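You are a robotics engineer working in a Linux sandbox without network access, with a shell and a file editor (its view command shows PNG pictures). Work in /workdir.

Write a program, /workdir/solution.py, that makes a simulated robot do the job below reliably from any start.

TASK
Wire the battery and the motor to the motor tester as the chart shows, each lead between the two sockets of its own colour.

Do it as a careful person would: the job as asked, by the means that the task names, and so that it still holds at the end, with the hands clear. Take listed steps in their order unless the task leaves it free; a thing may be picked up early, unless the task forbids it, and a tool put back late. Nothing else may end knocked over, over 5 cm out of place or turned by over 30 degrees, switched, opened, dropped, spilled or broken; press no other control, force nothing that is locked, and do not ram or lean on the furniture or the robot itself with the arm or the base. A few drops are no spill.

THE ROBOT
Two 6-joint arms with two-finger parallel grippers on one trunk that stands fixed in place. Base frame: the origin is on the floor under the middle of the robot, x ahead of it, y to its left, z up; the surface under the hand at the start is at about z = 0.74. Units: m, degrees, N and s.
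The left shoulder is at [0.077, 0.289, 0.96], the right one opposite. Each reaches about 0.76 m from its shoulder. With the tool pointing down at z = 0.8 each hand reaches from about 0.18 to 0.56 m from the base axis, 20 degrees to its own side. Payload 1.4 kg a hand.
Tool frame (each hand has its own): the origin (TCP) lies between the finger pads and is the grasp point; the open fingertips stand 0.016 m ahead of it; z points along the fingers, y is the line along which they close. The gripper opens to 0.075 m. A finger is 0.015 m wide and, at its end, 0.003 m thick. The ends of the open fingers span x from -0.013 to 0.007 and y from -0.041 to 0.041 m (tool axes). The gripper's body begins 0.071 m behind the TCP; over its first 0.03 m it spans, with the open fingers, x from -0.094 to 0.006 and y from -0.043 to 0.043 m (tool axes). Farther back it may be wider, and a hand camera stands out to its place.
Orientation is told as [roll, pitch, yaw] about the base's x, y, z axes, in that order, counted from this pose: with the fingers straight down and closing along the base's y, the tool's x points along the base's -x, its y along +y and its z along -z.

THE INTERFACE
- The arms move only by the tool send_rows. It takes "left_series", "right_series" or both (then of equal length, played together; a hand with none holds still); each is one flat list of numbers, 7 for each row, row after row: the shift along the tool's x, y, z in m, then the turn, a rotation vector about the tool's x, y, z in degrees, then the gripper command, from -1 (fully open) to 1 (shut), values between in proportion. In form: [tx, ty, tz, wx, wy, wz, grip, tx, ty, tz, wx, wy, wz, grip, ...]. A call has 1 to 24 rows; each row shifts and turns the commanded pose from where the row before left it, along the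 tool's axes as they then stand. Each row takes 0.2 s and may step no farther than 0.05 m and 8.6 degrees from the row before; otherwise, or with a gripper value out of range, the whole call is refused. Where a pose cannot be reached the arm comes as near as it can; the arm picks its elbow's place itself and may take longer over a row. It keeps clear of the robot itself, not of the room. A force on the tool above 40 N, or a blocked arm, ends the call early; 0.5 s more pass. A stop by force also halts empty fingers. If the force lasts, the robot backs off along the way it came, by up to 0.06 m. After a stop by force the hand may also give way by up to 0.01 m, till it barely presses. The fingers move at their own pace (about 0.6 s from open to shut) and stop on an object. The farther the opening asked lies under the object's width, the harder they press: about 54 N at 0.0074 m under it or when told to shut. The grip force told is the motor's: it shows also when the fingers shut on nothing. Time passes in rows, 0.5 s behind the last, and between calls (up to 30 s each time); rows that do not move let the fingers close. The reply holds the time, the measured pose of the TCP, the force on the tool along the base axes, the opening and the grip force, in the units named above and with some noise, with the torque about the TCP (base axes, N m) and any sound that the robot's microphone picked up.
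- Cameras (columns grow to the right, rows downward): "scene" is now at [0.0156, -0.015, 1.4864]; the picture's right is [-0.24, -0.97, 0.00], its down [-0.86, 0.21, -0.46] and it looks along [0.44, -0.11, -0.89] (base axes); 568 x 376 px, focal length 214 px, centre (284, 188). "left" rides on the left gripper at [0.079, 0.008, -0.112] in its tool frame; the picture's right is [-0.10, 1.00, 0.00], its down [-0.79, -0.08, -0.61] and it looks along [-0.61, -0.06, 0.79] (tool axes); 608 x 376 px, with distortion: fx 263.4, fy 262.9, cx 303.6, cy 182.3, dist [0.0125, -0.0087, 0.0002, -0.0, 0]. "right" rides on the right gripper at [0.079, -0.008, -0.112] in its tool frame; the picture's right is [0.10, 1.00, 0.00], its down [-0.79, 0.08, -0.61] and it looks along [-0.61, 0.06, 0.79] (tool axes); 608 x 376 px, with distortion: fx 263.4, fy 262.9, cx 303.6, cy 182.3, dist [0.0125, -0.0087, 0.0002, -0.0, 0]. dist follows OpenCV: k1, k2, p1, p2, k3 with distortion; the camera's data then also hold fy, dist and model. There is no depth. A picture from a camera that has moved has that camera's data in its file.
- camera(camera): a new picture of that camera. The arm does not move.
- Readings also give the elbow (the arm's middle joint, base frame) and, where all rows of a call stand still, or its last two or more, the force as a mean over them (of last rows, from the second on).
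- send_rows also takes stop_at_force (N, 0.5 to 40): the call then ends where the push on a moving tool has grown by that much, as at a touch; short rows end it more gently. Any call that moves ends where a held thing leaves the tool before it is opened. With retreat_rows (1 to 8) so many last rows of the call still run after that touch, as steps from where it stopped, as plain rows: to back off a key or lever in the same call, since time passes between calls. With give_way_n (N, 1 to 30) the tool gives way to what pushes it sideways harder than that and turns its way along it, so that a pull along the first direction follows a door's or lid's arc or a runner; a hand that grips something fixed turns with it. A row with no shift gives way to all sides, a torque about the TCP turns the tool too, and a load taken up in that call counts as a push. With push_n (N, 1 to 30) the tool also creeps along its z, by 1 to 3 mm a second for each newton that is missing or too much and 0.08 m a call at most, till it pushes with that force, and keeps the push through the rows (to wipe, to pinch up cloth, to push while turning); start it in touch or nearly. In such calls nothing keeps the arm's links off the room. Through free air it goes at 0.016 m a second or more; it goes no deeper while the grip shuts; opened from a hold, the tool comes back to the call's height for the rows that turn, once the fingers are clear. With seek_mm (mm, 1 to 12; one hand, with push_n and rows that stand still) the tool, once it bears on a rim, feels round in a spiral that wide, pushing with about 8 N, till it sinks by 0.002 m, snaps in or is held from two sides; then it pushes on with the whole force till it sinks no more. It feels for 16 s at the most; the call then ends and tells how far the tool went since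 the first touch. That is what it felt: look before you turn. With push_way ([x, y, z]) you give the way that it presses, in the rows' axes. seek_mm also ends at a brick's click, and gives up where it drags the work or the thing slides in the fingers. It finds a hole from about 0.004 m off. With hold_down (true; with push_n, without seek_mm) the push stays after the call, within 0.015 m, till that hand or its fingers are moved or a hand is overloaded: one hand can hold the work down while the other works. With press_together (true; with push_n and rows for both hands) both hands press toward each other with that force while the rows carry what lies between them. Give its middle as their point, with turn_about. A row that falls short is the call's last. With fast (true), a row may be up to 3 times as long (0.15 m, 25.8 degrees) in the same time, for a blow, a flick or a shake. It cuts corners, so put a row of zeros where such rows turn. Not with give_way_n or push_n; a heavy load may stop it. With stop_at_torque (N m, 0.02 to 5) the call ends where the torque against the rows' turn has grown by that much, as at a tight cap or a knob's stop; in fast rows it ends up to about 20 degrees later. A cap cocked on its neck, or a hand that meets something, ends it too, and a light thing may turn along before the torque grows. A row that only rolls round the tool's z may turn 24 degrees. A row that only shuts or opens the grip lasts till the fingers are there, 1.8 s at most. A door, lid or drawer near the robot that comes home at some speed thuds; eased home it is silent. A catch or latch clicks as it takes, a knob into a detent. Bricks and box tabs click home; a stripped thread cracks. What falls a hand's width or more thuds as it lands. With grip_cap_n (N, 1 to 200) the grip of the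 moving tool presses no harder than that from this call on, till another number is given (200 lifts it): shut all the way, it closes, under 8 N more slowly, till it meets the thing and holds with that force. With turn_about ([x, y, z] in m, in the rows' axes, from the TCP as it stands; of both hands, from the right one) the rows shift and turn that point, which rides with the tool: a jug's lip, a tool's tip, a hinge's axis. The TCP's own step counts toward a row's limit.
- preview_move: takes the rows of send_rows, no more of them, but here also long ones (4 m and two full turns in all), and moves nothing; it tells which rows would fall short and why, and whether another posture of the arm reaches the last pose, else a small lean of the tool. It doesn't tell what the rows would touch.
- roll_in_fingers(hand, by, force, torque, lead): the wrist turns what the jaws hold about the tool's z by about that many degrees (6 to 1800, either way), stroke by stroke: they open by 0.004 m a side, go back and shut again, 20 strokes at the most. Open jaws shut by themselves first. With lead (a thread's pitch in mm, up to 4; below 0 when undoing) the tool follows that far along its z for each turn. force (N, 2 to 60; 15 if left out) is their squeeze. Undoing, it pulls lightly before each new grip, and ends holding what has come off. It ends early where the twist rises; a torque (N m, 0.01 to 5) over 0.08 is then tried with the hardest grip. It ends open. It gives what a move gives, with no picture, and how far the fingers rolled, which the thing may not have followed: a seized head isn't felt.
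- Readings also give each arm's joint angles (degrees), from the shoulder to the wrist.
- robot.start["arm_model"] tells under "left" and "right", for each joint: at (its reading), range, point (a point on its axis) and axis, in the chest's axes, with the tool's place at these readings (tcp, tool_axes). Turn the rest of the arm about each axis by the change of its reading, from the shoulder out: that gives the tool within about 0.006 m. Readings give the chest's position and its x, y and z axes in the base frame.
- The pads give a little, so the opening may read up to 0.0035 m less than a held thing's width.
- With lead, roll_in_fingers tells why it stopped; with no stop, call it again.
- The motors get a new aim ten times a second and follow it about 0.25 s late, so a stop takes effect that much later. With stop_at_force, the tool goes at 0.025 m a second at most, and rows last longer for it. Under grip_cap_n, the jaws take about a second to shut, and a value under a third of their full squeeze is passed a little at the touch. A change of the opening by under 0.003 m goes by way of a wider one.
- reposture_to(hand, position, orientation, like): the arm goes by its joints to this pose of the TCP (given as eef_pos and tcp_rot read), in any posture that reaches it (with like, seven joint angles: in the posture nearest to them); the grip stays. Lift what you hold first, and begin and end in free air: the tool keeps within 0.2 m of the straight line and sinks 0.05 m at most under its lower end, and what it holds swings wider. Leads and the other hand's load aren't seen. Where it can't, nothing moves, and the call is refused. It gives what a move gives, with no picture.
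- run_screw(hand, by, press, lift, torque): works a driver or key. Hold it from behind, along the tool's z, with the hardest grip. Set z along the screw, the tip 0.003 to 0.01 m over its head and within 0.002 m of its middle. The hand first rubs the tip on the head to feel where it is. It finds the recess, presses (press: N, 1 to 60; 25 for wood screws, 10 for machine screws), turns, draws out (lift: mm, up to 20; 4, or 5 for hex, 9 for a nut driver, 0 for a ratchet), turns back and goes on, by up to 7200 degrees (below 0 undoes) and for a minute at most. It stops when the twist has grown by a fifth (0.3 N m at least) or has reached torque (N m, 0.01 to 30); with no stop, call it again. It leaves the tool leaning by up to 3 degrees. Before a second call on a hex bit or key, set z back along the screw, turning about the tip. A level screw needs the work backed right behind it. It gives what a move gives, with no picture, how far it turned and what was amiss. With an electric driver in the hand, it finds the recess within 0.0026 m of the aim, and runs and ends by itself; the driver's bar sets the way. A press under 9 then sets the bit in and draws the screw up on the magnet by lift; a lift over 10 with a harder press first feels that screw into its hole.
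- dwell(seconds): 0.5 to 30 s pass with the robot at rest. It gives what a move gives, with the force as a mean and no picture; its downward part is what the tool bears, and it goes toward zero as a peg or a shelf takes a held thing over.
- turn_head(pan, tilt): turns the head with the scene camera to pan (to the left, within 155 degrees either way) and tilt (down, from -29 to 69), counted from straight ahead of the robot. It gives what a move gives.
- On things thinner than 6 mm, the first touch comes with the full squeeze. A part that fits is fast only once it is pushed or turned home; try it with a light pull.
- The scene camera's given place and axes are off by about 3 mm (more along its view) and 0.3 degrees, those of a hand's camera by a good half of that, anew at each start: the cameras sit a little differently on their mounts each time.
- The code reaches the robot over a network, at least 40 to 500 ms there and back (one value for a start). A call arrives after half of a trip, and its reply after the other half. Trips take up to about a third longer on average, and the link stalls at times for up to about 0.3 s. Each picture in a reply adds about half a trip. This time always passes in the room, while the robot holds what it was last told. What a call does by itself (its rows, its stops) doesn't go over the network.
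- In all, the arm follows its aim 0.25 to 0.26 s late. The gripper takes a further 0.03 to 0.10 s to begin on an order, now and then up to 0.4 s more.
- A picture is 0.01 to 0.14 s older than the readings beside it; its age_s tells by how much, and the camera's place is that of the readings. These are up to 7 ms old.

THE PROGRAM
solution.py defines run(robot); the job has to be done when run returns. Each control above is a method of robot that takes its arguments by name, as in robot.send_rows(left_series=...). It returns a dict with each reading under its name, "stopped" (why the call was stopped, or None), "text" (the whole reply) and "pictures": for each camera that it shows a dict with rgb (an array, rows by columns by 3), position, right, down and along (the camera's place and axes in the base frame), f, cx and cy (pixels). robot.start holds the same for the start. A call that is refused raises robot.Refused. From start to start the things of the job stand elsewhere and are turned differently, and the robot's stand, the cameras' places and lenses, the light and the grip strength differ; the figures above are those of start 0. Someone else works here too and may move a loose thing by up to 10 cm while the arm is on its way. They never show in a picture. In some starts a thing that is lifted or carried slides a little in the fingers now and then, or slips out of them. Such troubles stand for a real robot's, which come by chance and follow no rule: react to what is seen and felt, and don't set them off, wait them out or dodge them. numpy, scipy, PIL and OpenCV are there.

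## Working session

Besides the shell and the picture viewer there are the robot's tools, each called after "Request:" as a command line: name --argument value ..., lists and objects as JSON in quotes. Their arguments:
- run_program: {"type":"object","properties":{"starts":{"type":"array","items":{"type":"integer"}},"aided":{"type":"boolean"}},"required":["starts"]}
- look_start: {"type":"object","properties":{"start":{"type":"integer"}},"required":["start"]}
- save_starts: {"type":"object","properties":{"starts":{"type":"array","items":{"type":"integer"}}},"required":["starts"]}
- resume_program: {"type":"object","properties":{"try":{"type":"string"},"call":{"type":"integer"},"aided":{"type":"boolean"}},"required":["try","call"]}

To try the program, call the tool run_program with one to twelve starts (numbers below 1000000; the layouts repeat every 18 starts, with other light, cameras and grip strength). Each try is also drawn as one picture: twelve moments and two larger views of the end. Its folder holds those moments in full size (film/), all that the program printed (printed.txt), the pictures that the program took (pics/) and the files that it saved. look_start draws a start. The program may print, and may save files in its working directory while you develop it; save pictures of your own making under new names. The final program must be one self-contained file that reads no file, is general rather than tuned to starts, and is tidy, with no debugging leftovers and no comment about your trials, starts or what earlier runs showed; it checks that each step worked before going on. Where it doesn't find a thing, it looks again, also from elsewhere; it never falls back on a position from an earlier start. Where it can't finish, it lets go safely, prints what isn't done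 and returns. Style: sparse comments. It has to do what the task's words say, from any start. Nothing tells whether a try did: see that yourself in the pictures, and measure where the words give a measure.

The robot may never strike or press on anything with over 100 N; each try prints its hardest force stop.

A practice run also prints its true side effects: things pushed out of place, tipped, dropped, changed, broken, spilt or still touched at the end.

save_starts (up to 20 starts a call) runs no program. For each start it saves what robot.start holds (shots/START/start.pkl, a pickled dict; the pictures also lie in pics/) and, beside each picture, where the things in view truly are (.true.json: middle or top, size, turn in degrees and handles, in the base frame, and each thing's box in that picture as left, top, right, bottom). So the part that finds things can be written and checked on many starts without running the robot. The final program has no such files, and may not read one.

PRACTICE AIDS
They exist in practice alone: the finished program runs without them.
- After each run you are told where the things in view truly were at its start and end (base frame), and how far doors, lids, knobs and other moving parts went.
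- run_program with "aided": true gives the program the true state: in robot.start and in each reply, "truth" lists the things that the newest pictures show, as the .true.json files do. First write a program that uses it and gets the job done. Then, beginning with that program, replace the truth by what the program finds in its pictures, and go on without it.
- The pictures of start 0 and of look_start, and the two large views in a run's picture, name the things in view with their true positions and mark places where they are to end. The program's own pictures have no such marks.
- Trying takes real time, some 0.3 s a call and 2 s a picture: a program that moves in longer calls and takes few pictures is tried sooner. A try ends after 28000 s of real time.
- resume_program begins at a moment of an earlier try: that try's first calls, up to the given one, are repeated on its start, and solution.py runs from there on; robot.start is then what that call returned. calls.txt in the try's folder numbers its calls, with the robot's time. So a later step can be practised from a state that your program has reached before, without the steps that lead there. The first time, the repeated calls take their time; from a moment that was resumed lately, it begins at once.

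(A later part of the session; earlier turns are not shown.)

View /workdir/v/m2.png

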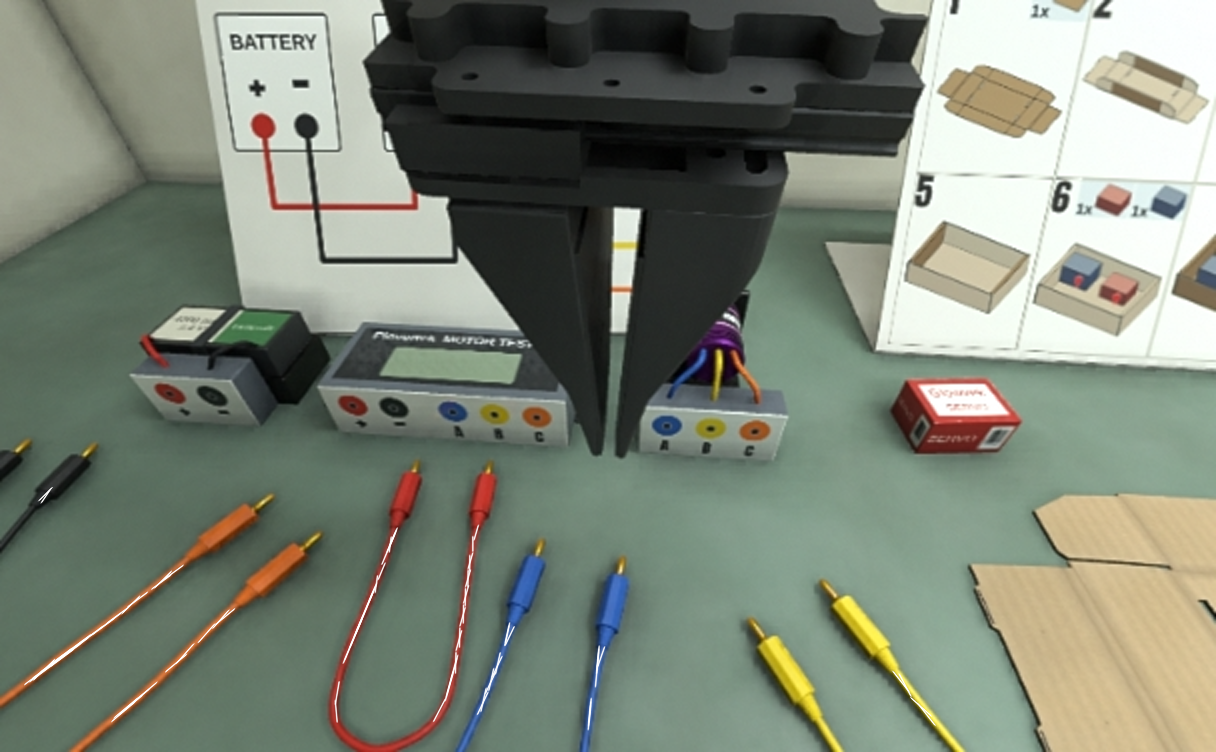

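```bash
cd /workdir; ls; wc -l src/*.py dev.py; cat src/a_geom.py
```

```text
base_dev.py
dev.py
dev_exp1.py
dev_exp2.py
exp3.py
kin.py
layouts.pkl
lib0.py
mont.py
old
pics
pm.py
rp.py
runs
shots
solution.py
src
start0
study1.py
study2.py
study3.py
study4.py
t1.py
t10.py
t11.py
t12.py
t13.py
t14.py
t15.py
t16.py
t2.py
t3.py
t4.py
t5.py
t6.py
t7.py
t8.py
t9.py
truecam.py
v
vis.py
  255 src/a_geom.py
  363 src/b_vision.py
  131 src/c_arm.py
  174 src/d_scene.py
  615 src/e_job.py
   76 dev.py
 1614 total
"""Wires the battery and the motor to the motor tester with the five banana leads."""
from collections import ChainMap, Counter, namedtuple
from itertools import combinations, permutations

import cv2
import numpy as np
from scipy.spatial.transform import Rotation

TABLE = 0.74
SOCKET_Z = TABLE + 0.030
PLUG_Z = TABLE + 0.006
RING = 0.0095

# Sockets on each front panel, in m to the left of its middle.
PANELS = {
    'battery': {'red': 0.014, 'black': -0.014},
    'tester': {'red': 0.062, 'black': 0.034, 'blue': -0.006, 'yellow': -0.034, 'orange': -0.062},
    'motor': {'blue': 0.028, 'yellow': 0.0, 'orange': -0.028},
}
COLOURS = tuple(PANELS['tester'])
SOCKETS = [(device, colour) for device in PANELS for colour in PANELS[device]]

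# Boxes round the devices: from and to behind the panel, half width, height.
BOXES = [('battery', 0.0, 0.03, 0.036, 0.048), ('battery', 0.03, 0.11, 0.052, 0.055), ('tester', 0.0, 0.09, 0.085, 0.048),
         ('motor', 0.0, 0.03, 0.05, 0.048), ('motor', 0.025, 0.13, 0.035, 0.095)]

# A plug along its own x axis, and its radii.
BOOT, REAR, FRONT, TIP = -0.031, -0.021, 0.007, 0.0215
BODY_R, PIN_R, BOOT_R = 0.006, 0.002, (0.0041, 0.0025)
PIN = TIP - FRONT
CABLE_Z = TABLE + 0.0023

# Convex pieces of a finger in tool axes, y counted from its pad.
FINGER = (
    1e-3 * np.array([[5.5, 0, 16], [-5.8, 0, 16], [5.5, 2.7, 16], [-5.8, 2.7, 16],
                     [6, 0, -4], [-22.4, 0, -4], [6, 5.9, -4], [-22.4, 5.9, -4]]),
    1e-3 * np.array([[6, 0, -4], [-23, 0, -4], [6, 6.5, -4], [-23, 6.5, -4],
                     [7, 0, -52], [-75, 0, -52], [7, 26, -52], [-75, 26, -52]]),
)
GRIPPER_BODY = 1e-3 * np.array([[x, y, z] for x in (-90, 7) for y in (-62, 62) for z in (-54, -110)])
HAND = 1e-3 * np.array(  # points on the fingers' edges, the body and the camera
    [[x, side * y, z] for z in range(16, -56, -4) for side in (-1, 1) for y in (9.5, 12.5 + 0.28 * (16 - z))
     for x in np.linspace(6, -5.8 - 0.95 * (16 - z), 4)]
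    + [[x, y, -54] for x in (-90, 6) for y in (-62, 0, 62)]
    + [[x, y, z] for x, z in ((60, -125), (100, -98), (115, -118)) for y in (-32, 0, 32)])
FINGERTIP = np.array([0.0055, 0.0, 0.016])
FULL_OPEN = 0.075
DOWN = np.diag([-1.0, 1.0, -1.0])
UP = np.array([0.0, 0.0, 1.0])
rad = np.radians


def unit(v):
    return v / np.linalg.norm(v, axis=-1, keepdims=True)


def ramp(x, zero, one):
    return np.clip((x - zero) / (one - zero), 0, 1)


def wrap(angle):
    return (angle + np.pi) % (2 * np.pi) - np.pi


def turn(vector):
    return cv2.Rodrigues(np.asarray(vector, float))[0]


def turn_of(R):
    return Rotation.from_matrix(R).as_rotvec()


def axes(yaw, pitch=0.0):
    cy, sy, cp, sp = np.cos(yaw), np.sin(yaw), np.cos(pitch), np.sin(pitch)
    return np.array([[cy * cp, -sy, cy * sp], [sy * cp, cy, sy * sp], [-sp, 0, cp]])


def nearest_rotation(M):
    u, _, vt = np.linalg.svd(np.asarray(M, float))
    return u @ vt


class Pose:
    def __init__(self, p, R):
        self.p, self.R = np.asarray(p, float), R

    def __matmul__(self, other):
        return Pose(self.p + self.R @ other.p, self.R @ other.R)

    def __call__(self, points):
        return self.p + np.asarray(points) @ self.R.T

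    def inv(self):
        return Pose(-self.R.T @ self.p, self.R.T)

    def shifted(self, d):
        return Pose(self.p + d, self.R)

    def along(self, distance):
        return self.shifted(self.R[:, 0] * distance)

    def raised(self, level):
        return self.shifted(UP * max(0, level - self.p[2]))

    def toward(self, other, part):
        return Pose(self.p + part * (other.p - self.p), self.R @ turn(part * turn_of(self.R.T @ other.R)))

    def apart(self, other):
        """Distance and angle to another pose."""
        return np.linalg.norm(other.p - self.p), np.linalg.norm(turn_of(self.R.T @ other.R))


def hand_pose(p, yaw, lean):
    """The hand points down, its fingers leaning forward along yaw."""
    return Pose(p, axes(yaw, -lean) @ DOWN)


def heading(hand):
    return np.arctan2(-hand.R[0, 1], hand.R[1, 1])


def plug_pose(v):
    return Pose(v[:3], axes(v[3], v[4]))


def plug_values(pose):
    a = pose.R[:, 0]
    return np.r_[pose.p, np.arctan2(a[1], a[0]), -np.arcsin(a[2])]


def socket_pose(panel, offset):
    """At the mouth of the hole, x pointing into it."""
    R = axes(panel[2])
    return Pose(np.array([panel[0], panel[1], SOCKET_Z]) + offset * R[:, 1], R)


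class Camera:
    def __init__(self, picture, pose=None):
        self.picture = picture
        self.pose = pose or Pose(picture['position'], nearest_rotation(
            np.array([picture['right'], picture['down'], picture['along']]).T))
        self.f = np.array([picture['f'], picture.get('fy', picture['f'])])
        self.c = np.array([picture['cx'], picture['cy']])
        self.k = picture.get('dist', (0.0, 0.0))

    def bulge(self, n):
        r = np.minimum((n * n).sum(-1, keepdims=True), 2.5)
        return 1 + self.k[0] * r + self.k[1] * r * r

    def pixels(self, points):
        q = (points - self.pose.p) @ self.pose.R
        n = q[..., :2] / np.maximum(q[..., 2:], 1e-3)
        return n * self.bulge(n) * self.f + self.c

    def on_level(self, uv, z):
        n = (np.asarray(uv, float) - self.c) / self.f
        d = np.append(n / self.bulge(n), 1) @ self.pose.R.T
        return self.pose.p + d * (z - self.pose.p[2]) / min(d[2], -1e-3)


class Chain:
    """Kinematics of one arm."""

    def __init__(self, start, side):
        model = start['arm_model'][side]
        chest = Pose(start['chest position'], np.array(start['chest axes'], float).T)
        self.used = [i for i, a in enumerate(model['axis']) if np.any(a)]
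        self.home = rad(model['at'])[self.used]
        self.limits = rad(model['range'])[self.used]
        self.limits[2, 0] += rad(18)  # the elbow stays bent
        self.points = chest(np.array(model['point'])[self.used])
        self.axes = unit(np.array(model['axis'])[self.used] @ chest.R.T)
        self.tool = Pose(chest(model['tcp']), nearest_rotation(chest.R @ np.array(model['tool_axes']).T))

    def forward(self, q):
        R, t, points, ways = np.eye(3), np.zeros(3), [], []
        for p, a, d in zip(self.points, self.axes, q - self.home):
            points.append(R @ p + t)
            ways.append(R @ a)
            Q = turn(ways[-1] * d)
            R, t = Q @ R, Q @ (t - points[-1]) + points[-1]
        return Pose(t, R) @ self.tool, np.array(points), np.array(ways)

    def jacobian(self, q):
        pose, points, ways = self.forward(q)
        return pose, np.c_[np.cross(ways, pose.p - points), ways].T

    def inverse(self, goal):
        q, scale = self.home, np.array([1, 1, 1, 0.2, 0.2, 0.2])
        for _ in range(30):
            pose, J = self.jacobian(q)
            J = J * scale[:, None]
            miss = np.r_[goal.p - pose.p, turn_of(goal.R @ pose.R.T)] * scale
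            if np.linalg.norm(miss) < 2e-5:
                break
            step = J.T @ np.linalg.solve(J @ J.T + 1e-5 * np.eye(6), miss)
            q = np.clip(q + step * min(1, 0.4 / abs(step).max()), *self.limits.T)
        return q, np.linalg.norm(miss)


Fit = namedtuple('Fit', 'values z H rows root')


class Belief:
    """One Gaussian over named groups of unknowns."""

    def __init__(self):
        self.mean, self.cov, self.index = np.zeros(0), np.zeros((0, 0)), {}

    def __contains__(self, name):
        return name in self.index

    def __getitem__(self, name):
        return self.mean[self.index[name]]

    def put(self, name, mean, spread):
        if name not in self.index:
            self.index[name] = len(self.mean) + np.arange(len(mean))
            self.mean, self.cov = np.pad(self.mean, (0, len(mean))), np.pad(self.cov, (0, len(mean)))
        i = self.index[name]
        self.mean[i] = mean
        self.cov[i, :] = self.cov[:, i] = 0
        self.loosen(name, spread)

    def loosen(self, name, spread):
        i = self.index[name]
        self.cov[i, i] += np.square(spread)

    def solve(self, names, residuals, guess=None):
        """Best values of these groups given residuals(values), which are in standard deviations."""
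        i = np.concatenate([self.index[n] for n in names])
        cuts = np.cumsum([len(self.index[n]) for n in names])[:-1]
        root = np.linalg.cholesky(self.cov[np.ix_(i, i)] + 1e-14 * np.eye(len(i)))

        def values(z):
            return ChainMap(dict(zip(names, np.split(self.mean[i] + root @ z, cuts))), self)

        z = np.zeros(len(i)) if guess is None else guess.z
        for _ in range(3):
            r = residuals(values(z))
            J = np.array([residuals(values(z + 1e-4 * e)) - r for e in np.eye(len(i))]).T / 1e-4
            step = np.zeros(len(i))
            for width in (8, 4, 2, 1, 1):
                weighted = J.T / (1 + ((r + J @ step) / width) ** 2)
                H = weighted @ J + np.eye(len(i))
                step = -np.linalg.solve(H, weighted @ r + z)
            z = z + step
            if step @ H @ step < 0.3:
                break
        return Fit(values(z), z, H, i, root)

    def accept(self, fit):
        gain = np.linalg.solve(fit.root, self.cov[fit.rows]).T
        self.mean = self.mean + gain @ fit.z
        self.cov = self.cov - gain @ (np.eye(len(fit.z)) - np.linalg.inv(fit.H)) @ gain.T
```

```bash
cd /workdir; cat src/b_vision.py
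```

```text
CELL = 0.0015


def sample(image, uv):
    uv = np.asarray(uv, np.float32)
    out = cv2.remap(image, uv.reshape(-1, uv.shape[-2], 2), None, cv2.INTER_LINEAR,
                    borderMode=cv2.BORDER_CONSTANT)
    return out.reshape(uv.shape[:-1] + image.shape[2:])


def white_balance(rgb, before):
    """Gains that give the green mat its own colour, and the mat's brightness."""
    px = cv2.blur(rgb, (5, 5))[::3, ::3].reshape(-1, 3) + 1.0
    tint = np.log(px[:, [0, 2]] / px[:, 1:2])
    mat = (px[:, 1] > 45) & (tint.sum(1) < -0.14) & (tint[:, 0] < 0.02) & (tint.min(1) > -0.45)
    if mat.sum() < 1000:
        return before
    red, blue = np.median(tint[mat], 0)
    return np.exp([-0.15 - red, 0, -0.135 - blue]), np.median(px[mat, 1])


def colour_maps(image, level):
    """How much each pixel looks like each material, from 0 to 1."""
    smooth = cv2.GaussianBlur(image, (0, 0), 0.6)
    r, g, b = cv2.split(smooth)
    top = smooth.max(2)
    sat = (top - smooth.min(2)) / (top + 8)
    hue = np.degrees(np.arctan2(1.732 * (g - b), 2 * r - g - b))
    green = (g - (r + b) / 2) / (g + 8)
    mat = ramp(green, 0.06, 0.1) * ramp(sat, 0.3, 0.22)
    light = g * (cv2.GaussianBlur(mat, (0, 0), 12) + 0.01) / (cv2.GaussianBlur(g * mat, (0, 0), 12) + 0.01 * level)
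    strong = ramp(sat, 0.3, 0.55)
    maps = {
        'red': strong * ramp(hue, -30, -15) * ramp(hue, 15, 10),
        'orange': strong * ramp(hue, 10, 15) * ramp(hue, 36, 30),
        'yellow': strong * ramp(hue, 36, 44) * ramp(hue, 75, 62),
        'gold': ramp(sat, 0.25, 0.5) * ramp(hue, 28, 36) * ramp(hue, 80, 62),
        'blue': ramp(sat, 0.25, 0.48) * ramp(hue, -175, -160) * ramp(hue, -105, -120),
        'black': ramp(light, 0.85, 0.6) * ramp(green, 0.13, 0.06) * ramp(sat, 0.35, 0.22),
        'dark': ramp(light, 0.85, 0.6) * ramp(sat, 0.4, 0.3),
        'panel': ramp(light, 0.7, 0.9) * ramp(sat, 0.3, 0.18),
        'mat': mat,
    }
    return {name: m.astype(np.float32) for name, m in maps.items()}


def plug_corners():
    t = (np.arange(8) + 0.5) * np.pi / 4
    r = BODY_R / np.cos(np.pi / 8)
    return np.array([[x, r * np.cos(a), r * np.sin(a)] for x in (REAR, FRONT) for a in t])


def plug_outline(camera, pose):
    """Points of a plug's outline in its own axes, their outward normals in the picture, and their parts."""
    corners, x = plug_corners(), np.array([1.0, 0, 0])
    eye = pose.inv()(camera.pose.p)
    side = unit(np.array([0, -eye[2], eye[1]]))
    height = np.hypot(eye[1], eye[2])
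    found = []

    def line(a, b, inner, part):
        u, v, w = camera.pixels(pose([a, b, inner]))
        length = np.linalg.norm(v - u)
        if length > 1.5:
            n = np.array([v[1] - u[1], u[0] - v[0]]) / length
            count = int(np.clip(length / 3, 1, 8))
            found.extend((a + (b - a) * (k + 0.5) / count, n * np.sign(n @ (u - w)), part) for k in range(count))

    hull = cv2.convexHull(camera.pixels(pose(corners)).astype(np.float32), returnPoints=False)[:, 0]
    for a, b in zip(corners[hull], corners[np.roll(hull, 1)]):
        if a[0] != b[0]:
            line(a, b, corners.mean(0), 'side')
        else:
            line(a, b, corners.mean(0), 'front' if a[0] == FRONT else 'rear')
    found = [f for f in found if f[2] != 'rear' or abs(f[0] @ side) > BOOT_R[0] + (0.0005 if eye[0] > -0.06 else -0.0002)]
    boot = REAR - 0.002 - 0.0045 * abs(eye[0] - REAR) / height
    pin = FRONT + 0.001 + BODY_R * max(0, FRONT - eye[0]) / height
    for s in (side, -side):
        if boot > BOOT + 0.002:
            line(x * boot + s * np.interp(boot, (BOOT, REAR), BOOT_R[::-1]), x * BOOT + s * BOOT_R[1], x * BOOT, 'boot')
        if pin < TIP - 0.005:
            line(x * pin + s * PIN_R, x * (TIP - 0.004) + s * PIN_R, x * pin, 'pin')
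    ball = x * (TIP - 0.0015)
    sight = unit(ball - eye)
    ahead = unit(x - sight * sight[0])
    for t in (-0.6, -0.2, 0.2, 0.6):
        point = ball + 0.0015 * (ahead * np.cos(t) + side * np.sin(t))
        u, w = camera.pixels(pose([point, ball]))
        found.append((point, unit(u - w), 'tip'))
    return [np.array(column) for column in zip(*found)]


def circle(radius, count):
    t = (np.arange(count) + 0.5) * 2 * np.pi / count
    return np.c_[np.zeros(count), radius * np.cos(t), radius * np.sin(t)]


def plug_template(eye):
    """Points in a plug's axes that show its colour, its pin, or neither, when seen from eye."""
    x, side, height = np.array([1.0, 0, 0]), unit(np.array([0, -eye[2], eye[1]])), np.hypot(eye[1], eye[2])
    behind, ahead = (1e3 * BODY_R * max(0, d) / height for d in (eye[0] - REAR, FRONT - eye[0]))
    pin, boot = min(19.5, 10 + ahead), max(-36, -24 - behind)

    def patch(*groups):
        return 1e-3 * np.array([x * s + side * t for along, across in groups for s in along for t in across])

    return (patch((np.linspace(-20, 6, 7), (-4.2, 0, 4.2)), ((boot, boot - 4, boot - 8), (0,))),
            patch((np.linspace(pin, 20.5, 4), (0,))),
            patch((np.linspace(-20, 6, 6), (-9, 9)), ((boot - 3, boot - 8), (-6, 6)), ((max(pin, 17) + 2,), (-4.5, 4.5)),
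                  ((25.5, 28, 31), (-2, 0, 2))))


def plug_hull(margin):
    r = BODY_R + margin
    return np.vstack([circle(r, 8) + [FRONT, 0, 0], circle(r, 8) + [REAR, 0, 0], circle(r - 0.003, 8) + [BOOT, 0, 0]])


class Outline(namedtuple('Outline', 'points normals seen weights')):
    """Edge points found in a picture for the points of a model."""

    def misses(self, camera, pose):
        return ((camera.pixels(pose(self.points)) - self.seen) * self.normals).sum(1)

    def residuals(self, camera, pose):
        miss = self.misses(camera, pose)
        return self.weights * (miss - 0.5 * (miss @ self.weights) / (self.weights.sum() + 1e-9)) / 0.8

    def quality(self, camera, pose):
        return self.weights @ (abs(self.misses(camera, pose)) < 1.3) / max(len(self.weights), 12)


class View:
    """One picture of a hand's camera with the readings that belong to it."""

    def __init__(self, arm, picture):
        self.arm, self.picture, self.q = arm, picture, arm.q
        self.read = Camera(picture).pose @ arm.mount.inv()
        arm.balance = white_balance(picture['rgb'], arm.balance)
        self.image = (picture['rgb'] * arm.balance[0]).astype(np.float32)
        self.maps = colour_maps(self.image, arm.balance[1])
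        self.free = np.ones(self.image.shape[:2], np.float32)
        self.width = arm.width
        own = self.own_camera(arm.belief)
        for sign in (1, -1):
            for piece in FINGER:
                self.hide(own.pixels((piece + [0, arm.width / 2, 0]) * [1, sign, 1]))
        self.hide(own.pixels(GRIPPER_BODY))
        self.past_fingers = self.free.copy()
        self.holding = False
        self.cached = None, None

    def hide(self, uv):
        hull = cv2.convexHull(np.round(np.clip(uv, -2000, 2000) * 16).astype(np.int32))
        cv2.fillConvexPoly(self.free, hull, 0.0, shift=4)

    def hand(self, values):
        error = values[self.arm.side]
        if self.cached[0] != error.tobytes():
            self.cached = error.tobytes(), self.arm.corrected(self.read, self.q, error)
        return self.cached[1]

    def own_camera(self, values):
        return Camera(self.picture, self.arm.mount @ Pose(values[self.arm.side][12:], np.eye(3)))

    def camera(self, values):
        return Camera(self.picture, self.hand(values) @ self.own_camera(values).pose)

    def edges(self, uv, normals, reach, inner, outer=None):
        """Along each normal, the place where inner material gives way to outer, and how clear that is."""
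        t = np.arange(-reach - 3, reach + 3.01, 0.5)
        line = uv[:, None] + t[:, None] * normals[:, None]
        colour, inside = sample(self.image, line), inner(line)
        step = np.clip(np.roll(inside, 4, 1) - np.roll(inside, -4, 1), 0, 1)
        if outer is not None:
            step = step * np.roll(outer(line), -4, 1)
        slope = np.roll(colour, 1, 1) - np.roll(colour, -1, 1)
        score = step ** 2 * np.sqrt(np.linalg.norm(slope, axis=2)) * np.exp(-0.5 * (t / (reach + 1)) ** 2)
        row, best = np.arange(len(uv)), (score * (abs(t) <= reach)).argmax(1)
        near = np.clip(best[:, None] + np.arange(-3, 4), 0, len(t) - 1)
        change = colour[row, near[:, 0]] - colour[row, near[:, -1]]
        mass = np.clip((slope[row[:, None], near] * change[:, None]).sum(2), 0, None) ** 2 + 1e-9
        seen = uv + normals * ((mass * t[near]).sum(1) / mass.sum(1))[:, None]
        return seen, ramp(step[row, best], 0.2, 0.55)

    def clear(self, uv, normals):
        return sample(self.free, uv[:, None] + np.array([-2, 0, 2.5])[:, None] * normals[:, None]).min(1) > 0.9

    def sight_fingers(self):
        """Finds from the open fingers' outlines how the camera sits on its mount. False if they are unclear."""
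        belief, side = self.arm.belief, self.arm.side
        corners = FINGER[0][[6, 2, 0, 1, 5]] + [0, self.width / 2, 0]
        along = [(a + (b - a) * t, b - a) for a, b, count in zip(corners, corners[1:], (7, 2, 4, 6))
                 for t in np.arange(1, count + 1) / (count + 1)]
        points, ways = np.array(along).transpose(1, 0, 2)
        points, ways = np.vstack([points, points * [1, -1, 1]]), np.vstack([ways, ways * [-1, 1, -1]])
        fit, values = None, belief
        for reach in (8, 5, 3, 2):
            camera = self.own_camera(values)
            uv = camera.pixels(points)
            normals = unit(camera.pixels(points + 0.01 * ways) - uv)[:, ::-1] * [1, -1]
            normals *= -np.sign(normals[7, 1])
            inside = [[x, sign * (self.width / 2 + 0.002), z] for x in (-6, 0, 5) for z in (-8, -4, 0) for sign in (1, -1)]
            finger = np.median(sample(self.image, camera.pixels(np.array(inside) * [1e-3, 1, 1e-3])), 0)
            contrast = max(20, 1.6 * abs(self.arm.balance[1] - finger[1]))
            seen, weights = self.edges(uv, normals, reach, lambda line: ramp(
                np.linalg.norm(sample(self.image, line) - finger, axis=-1) / contrast, 0.5, 0.25), self.material('mat'))
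            fit = belief.solve([side], lambda v: weights * ((self.own_camera(v).pixels(points) - seen) * normals).sum(1) / 0.7, fit)
            values = fit.values
        if weights.reshape(2, -1).mean(1).min() < 0.6:
            return False
        belief.accept(fit)
        return True

    def material(self, name):
        return lambda uv: sample(self.maps[name], uv)

    def plug_edges(self, camera, pose, colour, reach):
        points, normals, parts = plug_outline(camera, pose)
        uv = camera.pixels(pose(points))
        metal = np.isin(parts, ('pin', 'tip'))[:, None]
        seen, weights = self.edges(uv, normals, reach, lambda line: np.where(
            metal, sample(self.maps['gold'], line), sample(self.maps[colour], line)))
        clear = self.clear(uv, normals) | (metal[:, 0] & (sample(self.free, uv) > 0.5))
        golden = colour in ('orange', 'yellow')
        if self.holding and colour != 'black':
            clear |= (parts != 'side') & (sample(self.past_fingers, uv + 2 * normals) < 0.5) & ~metal[:, 0]
        if self.holding and not golden:
            clear |= metal[:, 0]
        if golden:
            pin = camera.pixels(pose([[FRONT, 0, 0], [TIP, 0, 0]]))
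            across = unit(pin[1] - pin[0])[::-1] * [1, -1]
            half = PIN_R * camera.f[0] / np.linalg.norm(pose.p - camera.pose.p)
            clear &= (parts != 'front') | (abs((uv - pin[0]) @ across) > half + 0.5)
        return Outline(points[clear], normals[clear], seen[clear], weights[clear])

    def ring_edges(self, camera, pose, colour, reach):
        points = circle(RING, 24)
        uv = camera.pixels(pose(points))
        tangent = unit(np.roll(uv, 1, 0) - np.roll(uv, -1, 0) + 1e-9)
        normals = tangent[:, ::-1] * [1, -1]
        normals *= np.sign(((uv - uv.mean(0)) * normals).sum(1))[:, None]
        seen, weights = self.edges(uv, normals, reach, self.material(ring_material(colour)), self.material('panel'))
        clear = self.clear(uv, normals)
        return Outline(points[clear], normals[clear], seen[clear], weights[clear])

    def fit_plug(self, belief, names, place, colour, reaches=(4, 2.5), extra=lambda values: []):
        """Fits these groups so that a plug at place(values) matches the picture. Gives the fit and its quality."""
        fit, values = None, belief
        for reach in reaches:
            outline = self.plug_edges(self.camera(values), place(values), colour, reach)
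            fit = belief.solve(names, lambda v: np.r_[outline.residuals(self.camera(v), place(v)), extra(v)], fit)
            values = fit.values
        return fit, outline.quality(self.camera(values), place(values))

    def rings_in_sight(self, values, devices):
        camera, found = self.camera(values), []
        for device in devices:
            for colour, offset in PANELS[device].items():
                pose = socket_pose(values[device], offset)
                way = pose.p - camera.pose.p
                uv = camera.pixels(pose.p)
                if (unit(way) @ pose.R[:, 0] > 0.4 and np.linalg.norm(way) < 0.48
                        and np.all(uv > 0) and np.all(uv < self.free.shape[::-1])):
                    found.append((device, colour))
        return found

    def ring_shift(self, values, rings, radius):
        """The shift in pixels that lays the expected rings onto those in the picture."""
        camera = self.camera(values)
        steps = np.arange(-radius, radius + 0.1, 1.5)
        shifts = np.stack(np.meshgrid(steps, steps), -1).reshape(-1, 1, 2)
        score = -0.25 * (shifts[:, 0] ** 2).sum(1) / radius ** 2
        for device, colour in rings:
            pose = socket_pose(values[device], PANELS[device][colour])
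            inside = sample(self.maps[ring_material(colour)] * self.free, camera.pixels(pose(circle(0.007, 12))) + shifts)
            around = sample(self.maps['panel'] * self.free, camera.pixels(pose(circle(0.0122, 12))) + shifts)
            score = score + (0.5 if colour == 'black' else 1) * (inside * around).mean(1) ** 2
        return shifts[score.argmax(), 0], score.max()

    def ring_blobs(self, values, colour):
        """Middles of the round patches of a colour, as if they were at the sockets' height."""
        camera, found = self.camera(values), []
        count, _, stats, middles = cv2.connectedComponentsWithStats(((self.maps[colour] * self.free) > 0.5).astype(np.uint8))
        for k in range(1, count):
            pose = Pose(camera.on_level(middles[k], SOCKET_Z), np.eye(3))
            area = cv2.contourArea(camera.pixels(pose(circle(RING, 16))).astype(np.float32))
            around = sample(self.maps['panel'], camera.pixels(pose(circle(0.0135, 16)))).mean()
            if np.linalg.norm(pose.p - camera.pose.p) < 0.55 and 0.45 * area < stats[k, 4] < 1.8 * area and around > 0.75:
                found.append(pose.p)
        return found

    def shows(self, camera, points):
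        return sample(self.free, camera.pixels(np.atleast_2d(points))) > 0.9

    def plug_scores(self, camera, pose, colour, shifts):
        """How much a plug at pose, moved by each shift in pixels, looks like the picture."""
        def mean(name, points):
            uv = camera.pixels(pose(points)) + shifts[:, None]
            return (sample(self.maps[name], uv) * sample(self.free, uv)).mean(1)

        body, pin, beside = plug_template(pose.inv()(camera.pose.p))
        return 0.72 * mean(colour, body) + 0.28 * mean('gold', pin) - 0.7 * mean(colour, beside)

    def from_above(self, camera, material, level, farthest):
        """A grid of places at that level, and how much each shows the material."""
        xs, ys = np.arange(0.17, farthest, CELL), np.arange(-0.55, 0.55, CELL)
        grid = np.stack(np.broadcast_arrays(xs[None], ys[:, None], level), -1)
        sight = unit(grid - camera.pose.p)
        steep = (sight[..., 2] < -0.42) & (sight @ camera.pose.R[:, 2] > 0.5)
        return grid, sample(self.maps[material] * self.free, camera.pixels(grid)) * steep

    def cable_pieces(self, camera, colour, farthest):
        """Straight pieces of a cable with bare mat on both sides, as plug values."""
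        grid, own = self.from_above(camera, colour, CABLE_Z, farthest)
        mat = self.from_above(camera, 'mat', CABLE_Z, farthest)[1]
        x, y = np.meshgrid(*[np.arange(-14, 15) * CELL] * 2)
        found = []
        for yaw in rad(np.arange(-90, 90, 15)):
            along, across = abs(x * np.cos(yaw) + y * np.sin(yaw)), abs(y * np.cos(yaw) - x * np.sin(yaw))
            line, sides = (along < 0.012) & (across < 0.001), (along < 0.014) & (across > 0.006) & (across < 0.014)
            score = cv2.filter2D(own, -1, line / line.sum()) * (cv2.filter2D(mat, -1, sides / sides.sum()) > 0.95)
            peaks = (score > 0.75) & (score >= cv2.dilate(score, np.ones((7, 7))))
            found += [np.r_[place, yaw, 0] for place in grid[peaks]]
        return found

    def plug_guesses(self, camera, colour, farthest):
        """Likely places of lying plugs, best first, as (score, plug values)."""
        grid, top = self.from_above(camera, colour, PLUG_Z, farthest)
        seeds = (cv2.blur(top, (6, 6)) > 0.62) & (cv2.blur(top, (27, 27)) < 0.66)
        tiles = np.argwhere(seeds) // 16
        found = []
        for tile in np.unique(tiles, axis=0):
            places = grid[seeds][(tiles == tile).all(1)]
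            shifts = camera.pixels(places) - camera.pixels(places.mean(0))
            for yaw in rad(np.arange(-180, 180, 10)):
                scores = self.plug_scores(camera, Pose(places.mean(0), axes(yaw)), colour, shifts)
                found.append((scores.max(), np.r_[places[scores.argmax()], yaw, 0]))
        kept = []
        for score, plug in sorted(found, key=lambda f: -f[0]):
            if score > 0.42 and not any(overlap(plug, other) for _, other in kept):
                kept.append((score, plug))
        return kept[:5]

    def clutter(self, camera, points, plug=None):
        """The share of these points that seems taken up by leads, not counting the plug itself."""
        uv = camera.pixels(points)
        known = sample(self.free, uv) > 0.9
        if plug is not None:
            hull = cv2.convexHull(camera.pixels(plug_pose(plug)(plug_hull(0))).astype(np.float32))
            known &= np.array([cv2.pointPolygonTest(hull, (float(u), float(v)), True) < -1.5 for u, v in uv])
        taken = ramp(np.max([sample(self.maps[colour], uv) for colour in COLOURS], 0), 0.45, 0.8)
        return (taken[known].sum() + 0.3) / (known.sum() + 3)


def overlap(plug, other):
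    along, across, _ = plug_pose(other).inv()(plug_pose(plug).along(-0.007).p)
    return abs(along + 0.007) < 0.02 and abs(across) < 0.008


def ring_material(colour):
    return 'dark' if colour == 'black' else colour
```

```bash
cd /workdir; cat src/c_arm.py src/d_scene.py
```

```text
STIFFNESS = np.array([200, 300, 300, 14, 14, 14])  # of the joints, N m per radian
SAFE_LEVEL = TABLE + 0.095


class Arm:
    """Moves one hand to true poses. Its part of the belief: joint offsets, their slopes, the camera's shift."""

    def __init__(self, robot, side, belief):
        self.robot, self.side, self.belief = robot, side, belief
        self.sign = 1 if side == 'left' else -1
        self.chain = Chain(robot.start, side)
        self.mount = self.chain.tool.inv() @ Camera(robot.start['pictures'][side]).pose
        self.balance = np.ones(3), 100.0
        self.grip, self.heard = -1.0, ''
        self.note(robot.start)
        self.aim, self.last_q = self.read, self.q
        self.middle_q = self.chain.inverse(hand_pose([0.42, 0.12 * self.sign, 0.8], 0, rad(15)))[0]
        belief.put(side, np.zeros(15), np.r_[rad([1.5, 3, 3, 3, 2, 4]), [0.025] * 6, 0.0015, 0.0015, 0.0035])
        lever = self.chain.jacobian(self.middle_q)[1][:3]
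        belief.accept(belief.solve([side], lambda v: lever @ v[side][:6] / 0.007))

    def note(self, reply):
        self.read = Pose(reply[self.side + '_eef_pos'],
                         Rotation.from_euler('xyz', reply[self.side + '_tcp_rot'], degrees=True).as_matrix() @ DOWN)
        self.q = rad(reply[self.side + '_joint angles'])[self.chain.used]
        self.width = reply[self.side + '_grip_width']
        self.listen(reply)

    def listen(self, reply):
        self.heard += ''.join(line for line in reply.get('text', '').splitlines() if line.startswith('heard'))

    def corrected(self, pose, q, error):
        slip = error[:6] + error[6:12] * (q - self.middle_q)
        return self.chain.forward(q + slip)[0] @ self.chain.forward(q)[0].inv() @ pose

    def pose(self, values=None):
        return self.corrected(self.read, self.q, (self.belief if values is None else values)[self.side])

    def joints_for(self, pose):
        """The joint readings at which the hand truly is at pose, and how far short of it it stays."""
        q, miss = self.chain.inverse(pose)
        error = self.belief[self.side]
        return (q - error[:6] + error[6:12] * self.middle_q) / (1 + error[6:12]), miss

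    def command_for(self, pose, push=np.zeros(6)):
        """The soft joints are aimed beyond their places by as much as this push will bend them."""
        q = self.joints_for(pose)[0]
        return self.chain.forward(q + self.chain.jacobian(q)[1].T @ push / STIFFNESS)[0]

    def margin(self, pose):
        """Degrees left to the nearest joint limit; below zero out of reach."""
        q, miss = self.joints_for(pose)
        if miss > 5e-4:
            return -1000 * miss
        return np.degrees(np.minimum(q - self.chain.limits[:, 0], self.chain.limits[:, 1] - q).min())

    def rows_to(self, goal, step):
        shift, spin = goal.p - self.aim.p, turn_of(self.aim.R.T @ goal.R)
        count = int(max(1, np.ceil(np.linalg.norm(shift) / step), np.ceil(np.linalg.norm(spin) / min(rad(7), 6 * step))))
        rows = [np.r_[(self.aim.R @ turn(spin * k / count)).T @ shift / count, np.degrees(spin) / count, self.grip]
                for k in range(count)]
        self.aim = goal
        return rows

    def send(self, rows, loaded=False, **options):
        """True if all rows ran. Free of load, the aim that is kept here follows the readings."""
        for k in range(0, len(rows), 24):
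            reply = self.robot.send_rows(**{self.side + '_series': np.ravel(rows[k:k + 24]).tolist()}, **options)
            self.note(reply)
            if reply['stopped'] or 'out of reach' in reply['text']:
                self.aim = self.read
                return False
        if not loaded:
            distance, angle = self.aim.apart(self.read)
            self.aim = self.aim.toward(self.read, 1 if distance > 0.01 or angle > rad(2.5) else 0.25)
        return True

    def go(self, *legs, **options):
        """Each leg is a true pose and the length of a row on the way to it."""
        return self.send([row for pose, step in legs for row in self.rows_to(self.command_for(pose), step)], **options)

    def nudge(self, *legs, **options):
        """Like go, but counted from where the hand has stuck."""
        self.aim = self.command_for(self.pose())
        return self.go(*legs, **options)

    def press(self, pose, push, step):
        return self.send(self.rows_to(self.command_for(pose, push), step), loaded=True)

    def cross_to(self, goal, step):
        """A long straight move in free air, in pieces that each stay within reach."""
        for _ in range(2):
            stops = [self.pose(), goal]
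            if abs(heading(goal) - heading(stops[0])) > rad(150):
                stops.insert(1, hand_pose((goal.p + stops[0].p) / 2, (heading(goal) + heading(stops[0])) / 2, rad(15)))
            legs = []
            for a, b in zip(stops, stops[1:]):
                distance, angle = a.apart(b)
                count = int(1 + max(distance / 0.085, angle / rad(27)))
                legs += [(a.toward(b, (k + 1) / count), step) for k in range(count)]
            if self.go(*legs) or self.grip == 1:
                break

    def travel(self, goal, width):
        """Up, across and down. The fingers go to that width only once they are clear of the leads."""
        here = self.pose()
        if here.p[2] < SAFE_LEVEL - 0.01:
            self.go((here.raised(SAFE_LEVEL), 0.02))
        self.open_to(width)
        self.cross_to(goal.raised(SAFE_LEVEL), 0.045)
        if goal.p[2] < SAFE_LEVEL:
            self.go((goal, 0.008))

    def open_to(self, width):
        self.grip = float(np.clip(1 - 2 * width / FULL_OPEN, -1, 1))

    def move_fingers(self, width):
        self.open_to(width)
        self.send([np.r_[np.zeros(6), self.grip]])

    def look(self):
        reply = self.robot.camera(camera=self.side)
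        self.listen(reply)
        moved = abs(self.q - self.last_q)
        self.belief.loosen(self.side, np.r_[np.hypot(rad(0.08), 0.012 * moved + 0.004 * moved.max()), np.zeros(9)])
        self.last_q = self.q
        view = View(self, reply['pictures'][self.side])
        self.read = view.read
        return view


Plug = namedtuple('Plug', 'colour values quality crowding')
OPENING = 0.019
GRIP_AT = -0.015
LANDINGS = (GRIP_AT, -0.019, -0.011, -0.023, -0.007)


def lying(values):
    return plug_pose(values['plug'])


def in_hand(values, group='held'):
    """The held plug in tool axes."""
    return Pose(np.zeros(3), DOWN) @ plug_pose(values[group])


def finger_room(plug, at):
    """Points beside a lying plug that the open fingers pass through."""
    return plug_pose(np.r_[plug[:2], TABLE, plug[3], 0])(
        [[at + s, side * t, z] for z, near, far in ((0.0025, -0.002, 0.012), (0.013, -0.005, 0.015))
         for s in np.linspace(near, far, 12) for side in (-1, 1) for t in (0.008, 0.0105, 0.013)])


class Scene:
    """What the hands' cameras have shown of the devices and the plugs."""

    def __init__(self, belief):
        self.belief = belief
        self.filled = set()
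        self.loose = {colour: [] for colour in COLOURS}

    def socket(self, device, colour):
        return socket_pose(self.belief[device], PANELS[device][colour])

    def seated(self, device, colour):
        return self.socket(device, colour).along(-FRONT)

    def full(self, colour):
        return [device for device, c in self.filled if c == colour]

    def empty(self, colour):
        return [device for device, c in SOCKETS if c == colour and (device, c) not in self.filled]

    def bench(self):
        return socket_pose(self.belief['tester'], 0)

    def look(self, arm, radius=20):
        """A new picture, with the hand's pose corrected by the sockets in it."""
        view = arm.look()
        camera = view.camera(self.belief)
        for socket in self.filled:
            self.mask(view, camera, self.seated(*socket)(plug_hull(0.002)))
        self.track_rings(view, radius)
        return view

    @staticmethod
    def mask(view, camera, points):
        ahead = camera.pose.inv()(points)[:, 2] > 0.02
        if ahead.sum() > 2:
            view.hide(camera.pixels(points[ahead]))

    def track_rings(self, view, radius):
        belief = self.belief
        rings = view.rings_in_sight(belief, [device for device in PANELS if device in belief])
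        if not rings:
            return
        shift, score = view.ring_shift(belief, rings, radius)
        if score < 0.3:
            return

        def places(values):
            return [socket_pose(values[device], PANELS[device][colour]) for device, colour in rings]

        def middles(values):
            return view.camera(values).pixels(np.array([pose.p for pose in places(values)]))

        names, seen = [view.arm.side] + sorted({device for device, _ in rings}), middles(belief) + shift
        fit = belief.solve(names, lambda v: (middles(v) - seen).ravel() / 1.5)
        for reach in (5, 3, 2):
            camera = view.camera(fit.values)
            outlines = [view.ring_edges(camera, pose, colour, reach) for pose, (_, colour) in zip(places(fit.values), rings)]
            if max(outline.weights.sum() for outline in outlines) <= 5:
                return
            fit = belief.solve(names, lambda v: np.concatenate(
                [o.residuals(view.camera(v), pose) for o, pose in zip(outlines, places(v)) if o.weights.sum() > 5]), fit)
        belief.accept(fit)

    def spot_devices(self, view):
        """The tester is known by its row of colours, the others by the rings to its left and right."""
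        belief = self.belief
        for _ in range(2):
            blobs = {c: view.ring_blobs(belief, c) for c in ('red', 'blue', 'yellow', 'orange')}
            triples = [(y, b - o) for y in blobs['yellow'] for b in blobs['blue'] for o in blobs['orange']
                       if np.linalg.norm((b + o) / 2 - y) < 0.005 and 0.044 < np.linalg.norm(b - o) < 0.07 and b[1] > o[1]]
            if 'tester' in belief:
                break
            for middle, span in triples:
                if any(np.linalg.norm(middle + span * 96 / 56 - red) < 0.016 for red in blobs['red']):
                    belief.put('tester', np.r_[(middle + span * 34 / 56)[:2], np.arctan2(-span[0], span[1])], [0.03, 0.03, 0.2])
                    self.track_rings(view, 20)
                    break
            else:
                return
        bench = self.bench()
        for device, places, offset, sign in (('motor', [t[0] for t in triples], 0, -1), ('battery', blobs['red'], 0.014, 1)):
            for place in places:
                ahead, left, _ = bench.inv()(place)
                if device not in belief and abs(ahead) < 0.04 and 0.11 < sign * left < 0.3:
                    belief.put(device, np.r_[(place - offset * bench.R[:, 1])[:2], belief['tester'][2]], [0.02, 0.02, 0.04])
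                    belief.accept(belief.solve([device, 'tester'], lambda v: (v[device][2:] - v['tester'][2:]) / 0.01))
                    self.track_rings(view, 20)

    def find_plugs(self, view, colour, least=0.66):
        camera, found = view.camera(self.belief), []
        for score, guess in view.plug_guesses(camera, colour, self.bench().p[0] + 0.09):
            self.belief.put('plug', guess, [0.004, 0.004, 0.0007, 0.15, 0.02])
            fit, quality = view.fit_plug(self.belief, ['plug'], lying, colour)
            values = fit.values['plug']
            if (score + quality) / 2 > least and not any(overlap(values, other.values) for other in found):
                crowding = min(view.clutter(camera, finger_room(values, at), values) for at in LANDINGS)
                found.append(Plug(colour, values, (score + quality) / 2, crowding))
        return found

    def scan(self, view, colours, least=0.66):
        """Renews the lists of loose plugs where this picture shows the table."""
        camera = view.camera(self.belief)
        for device, near, far, half, height in BOXES:
            self.mask(view, camera, socket_pose(self.belief[device], 0)(
                [[x, y, z + TABLE - SOCKET_Z] for x in (near, far) for y in (-half, half) for z in (0, height)]))
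        for colour in colours:
            found = self.find_plugs(view, colour, least)
            unseen = [old for old in self.loose[colour]
                      if not view.shows(camera, plug_pose(old.values)([[BOOT, 0, 0], [0, 0, 0], [TIP, 0, 0]])).all()
                      and not any(np.linalg.norm(old.values[:2] - new.values[:2]) < 0.015 for new in found)]
            self.loose[colour] = sorted(found + unseen, key=lambda plug: -plug.quality)[:len(self.empty(colour))]

    def depth_seen(self, view, device, colour):
        """How deep the pin is in this socket: 0 if the plug is gone, None if the picture does not tell."""
        view.free = view.past_fingers.copy()
        camera, socket = view.camera(self.belief), self.socket(device, colour)
        body = socket([[s, t, 0.003] for s in np.linspace(-0.026, -0.014, 6) for t in (-0.002, 0, 0.002)])
        if socket.apart(camera.pose)[0] > 0.29 or not view.shows(camera, np.vstack([body, socket.along(-0.04).p])).all():
            return None
        if sample(view.maps[colour], camera.pixels(body)).mean() < 0.4:
            return 0 if sample(view.maps['mat'] + view.maps['panel'], camera.pixels(body)).mean() > 0.5 else None
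        view.hide(camera.pixels(socket(circle(RING + 0.001, 12))))
        view.hide(camera.pixels(socket([[s, t, 0] for s in (-0.008, 0.02) for t in (-0.004, 0.004)])))
        best = 0.55, None
        for depth in (0.0135, 0.009, 0.0045):
            self.belief.put('seat', [depth - TIP, 0, 0, 0, 0], [0.003, 0.0004, 0.0003, 0.02, 0.01])
            fit, quality = view.fit_plug(self.belief, ['seat'], lambda v: socket @ plug_pose(v['seat']), colour)
            if quality > best[0]:
                best = quality + 0.1, fit.values['seat'][0] + TIP
        return best[1]

    def exposure(self, point, colour):
        """How surely this lead, once plugged in, hangs over that point."""
        ends = [self.bench().inv()(self.socket(*socket).p)[1] for socket in SOCKETS if socket[1] == colour]
        ahead, left, _ = self.bench().inv()(point)
        return ramp(min(left - min(ends), max(ends) - left), -0.03, 0.01) * ramp(ahead, -0.19, -0.14)

    def bumps(self, hand):
        """Whether the hand at this pose would touch a device or a plug in its socket."""
        points = hand(HAND)
        for device, near, far, half, height in BOXES:
            x, y, z = socket_pose(self.belief[device], 0).inv()(points).T
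            if np.any((x > near - 0.003) & (x < far) & (abs(y) < half + 0.003) & (z + SOCKET_Z - TABLE < height)):
                return True
        for socket in self.filled:
            x, y, z = self.seated(*socket).inv()(points).T
            if np.any((x > REAR) & (x < FRONT) & (abs(y) < BODY_R) & (z < BODY_R)):
                return True
        return False
```

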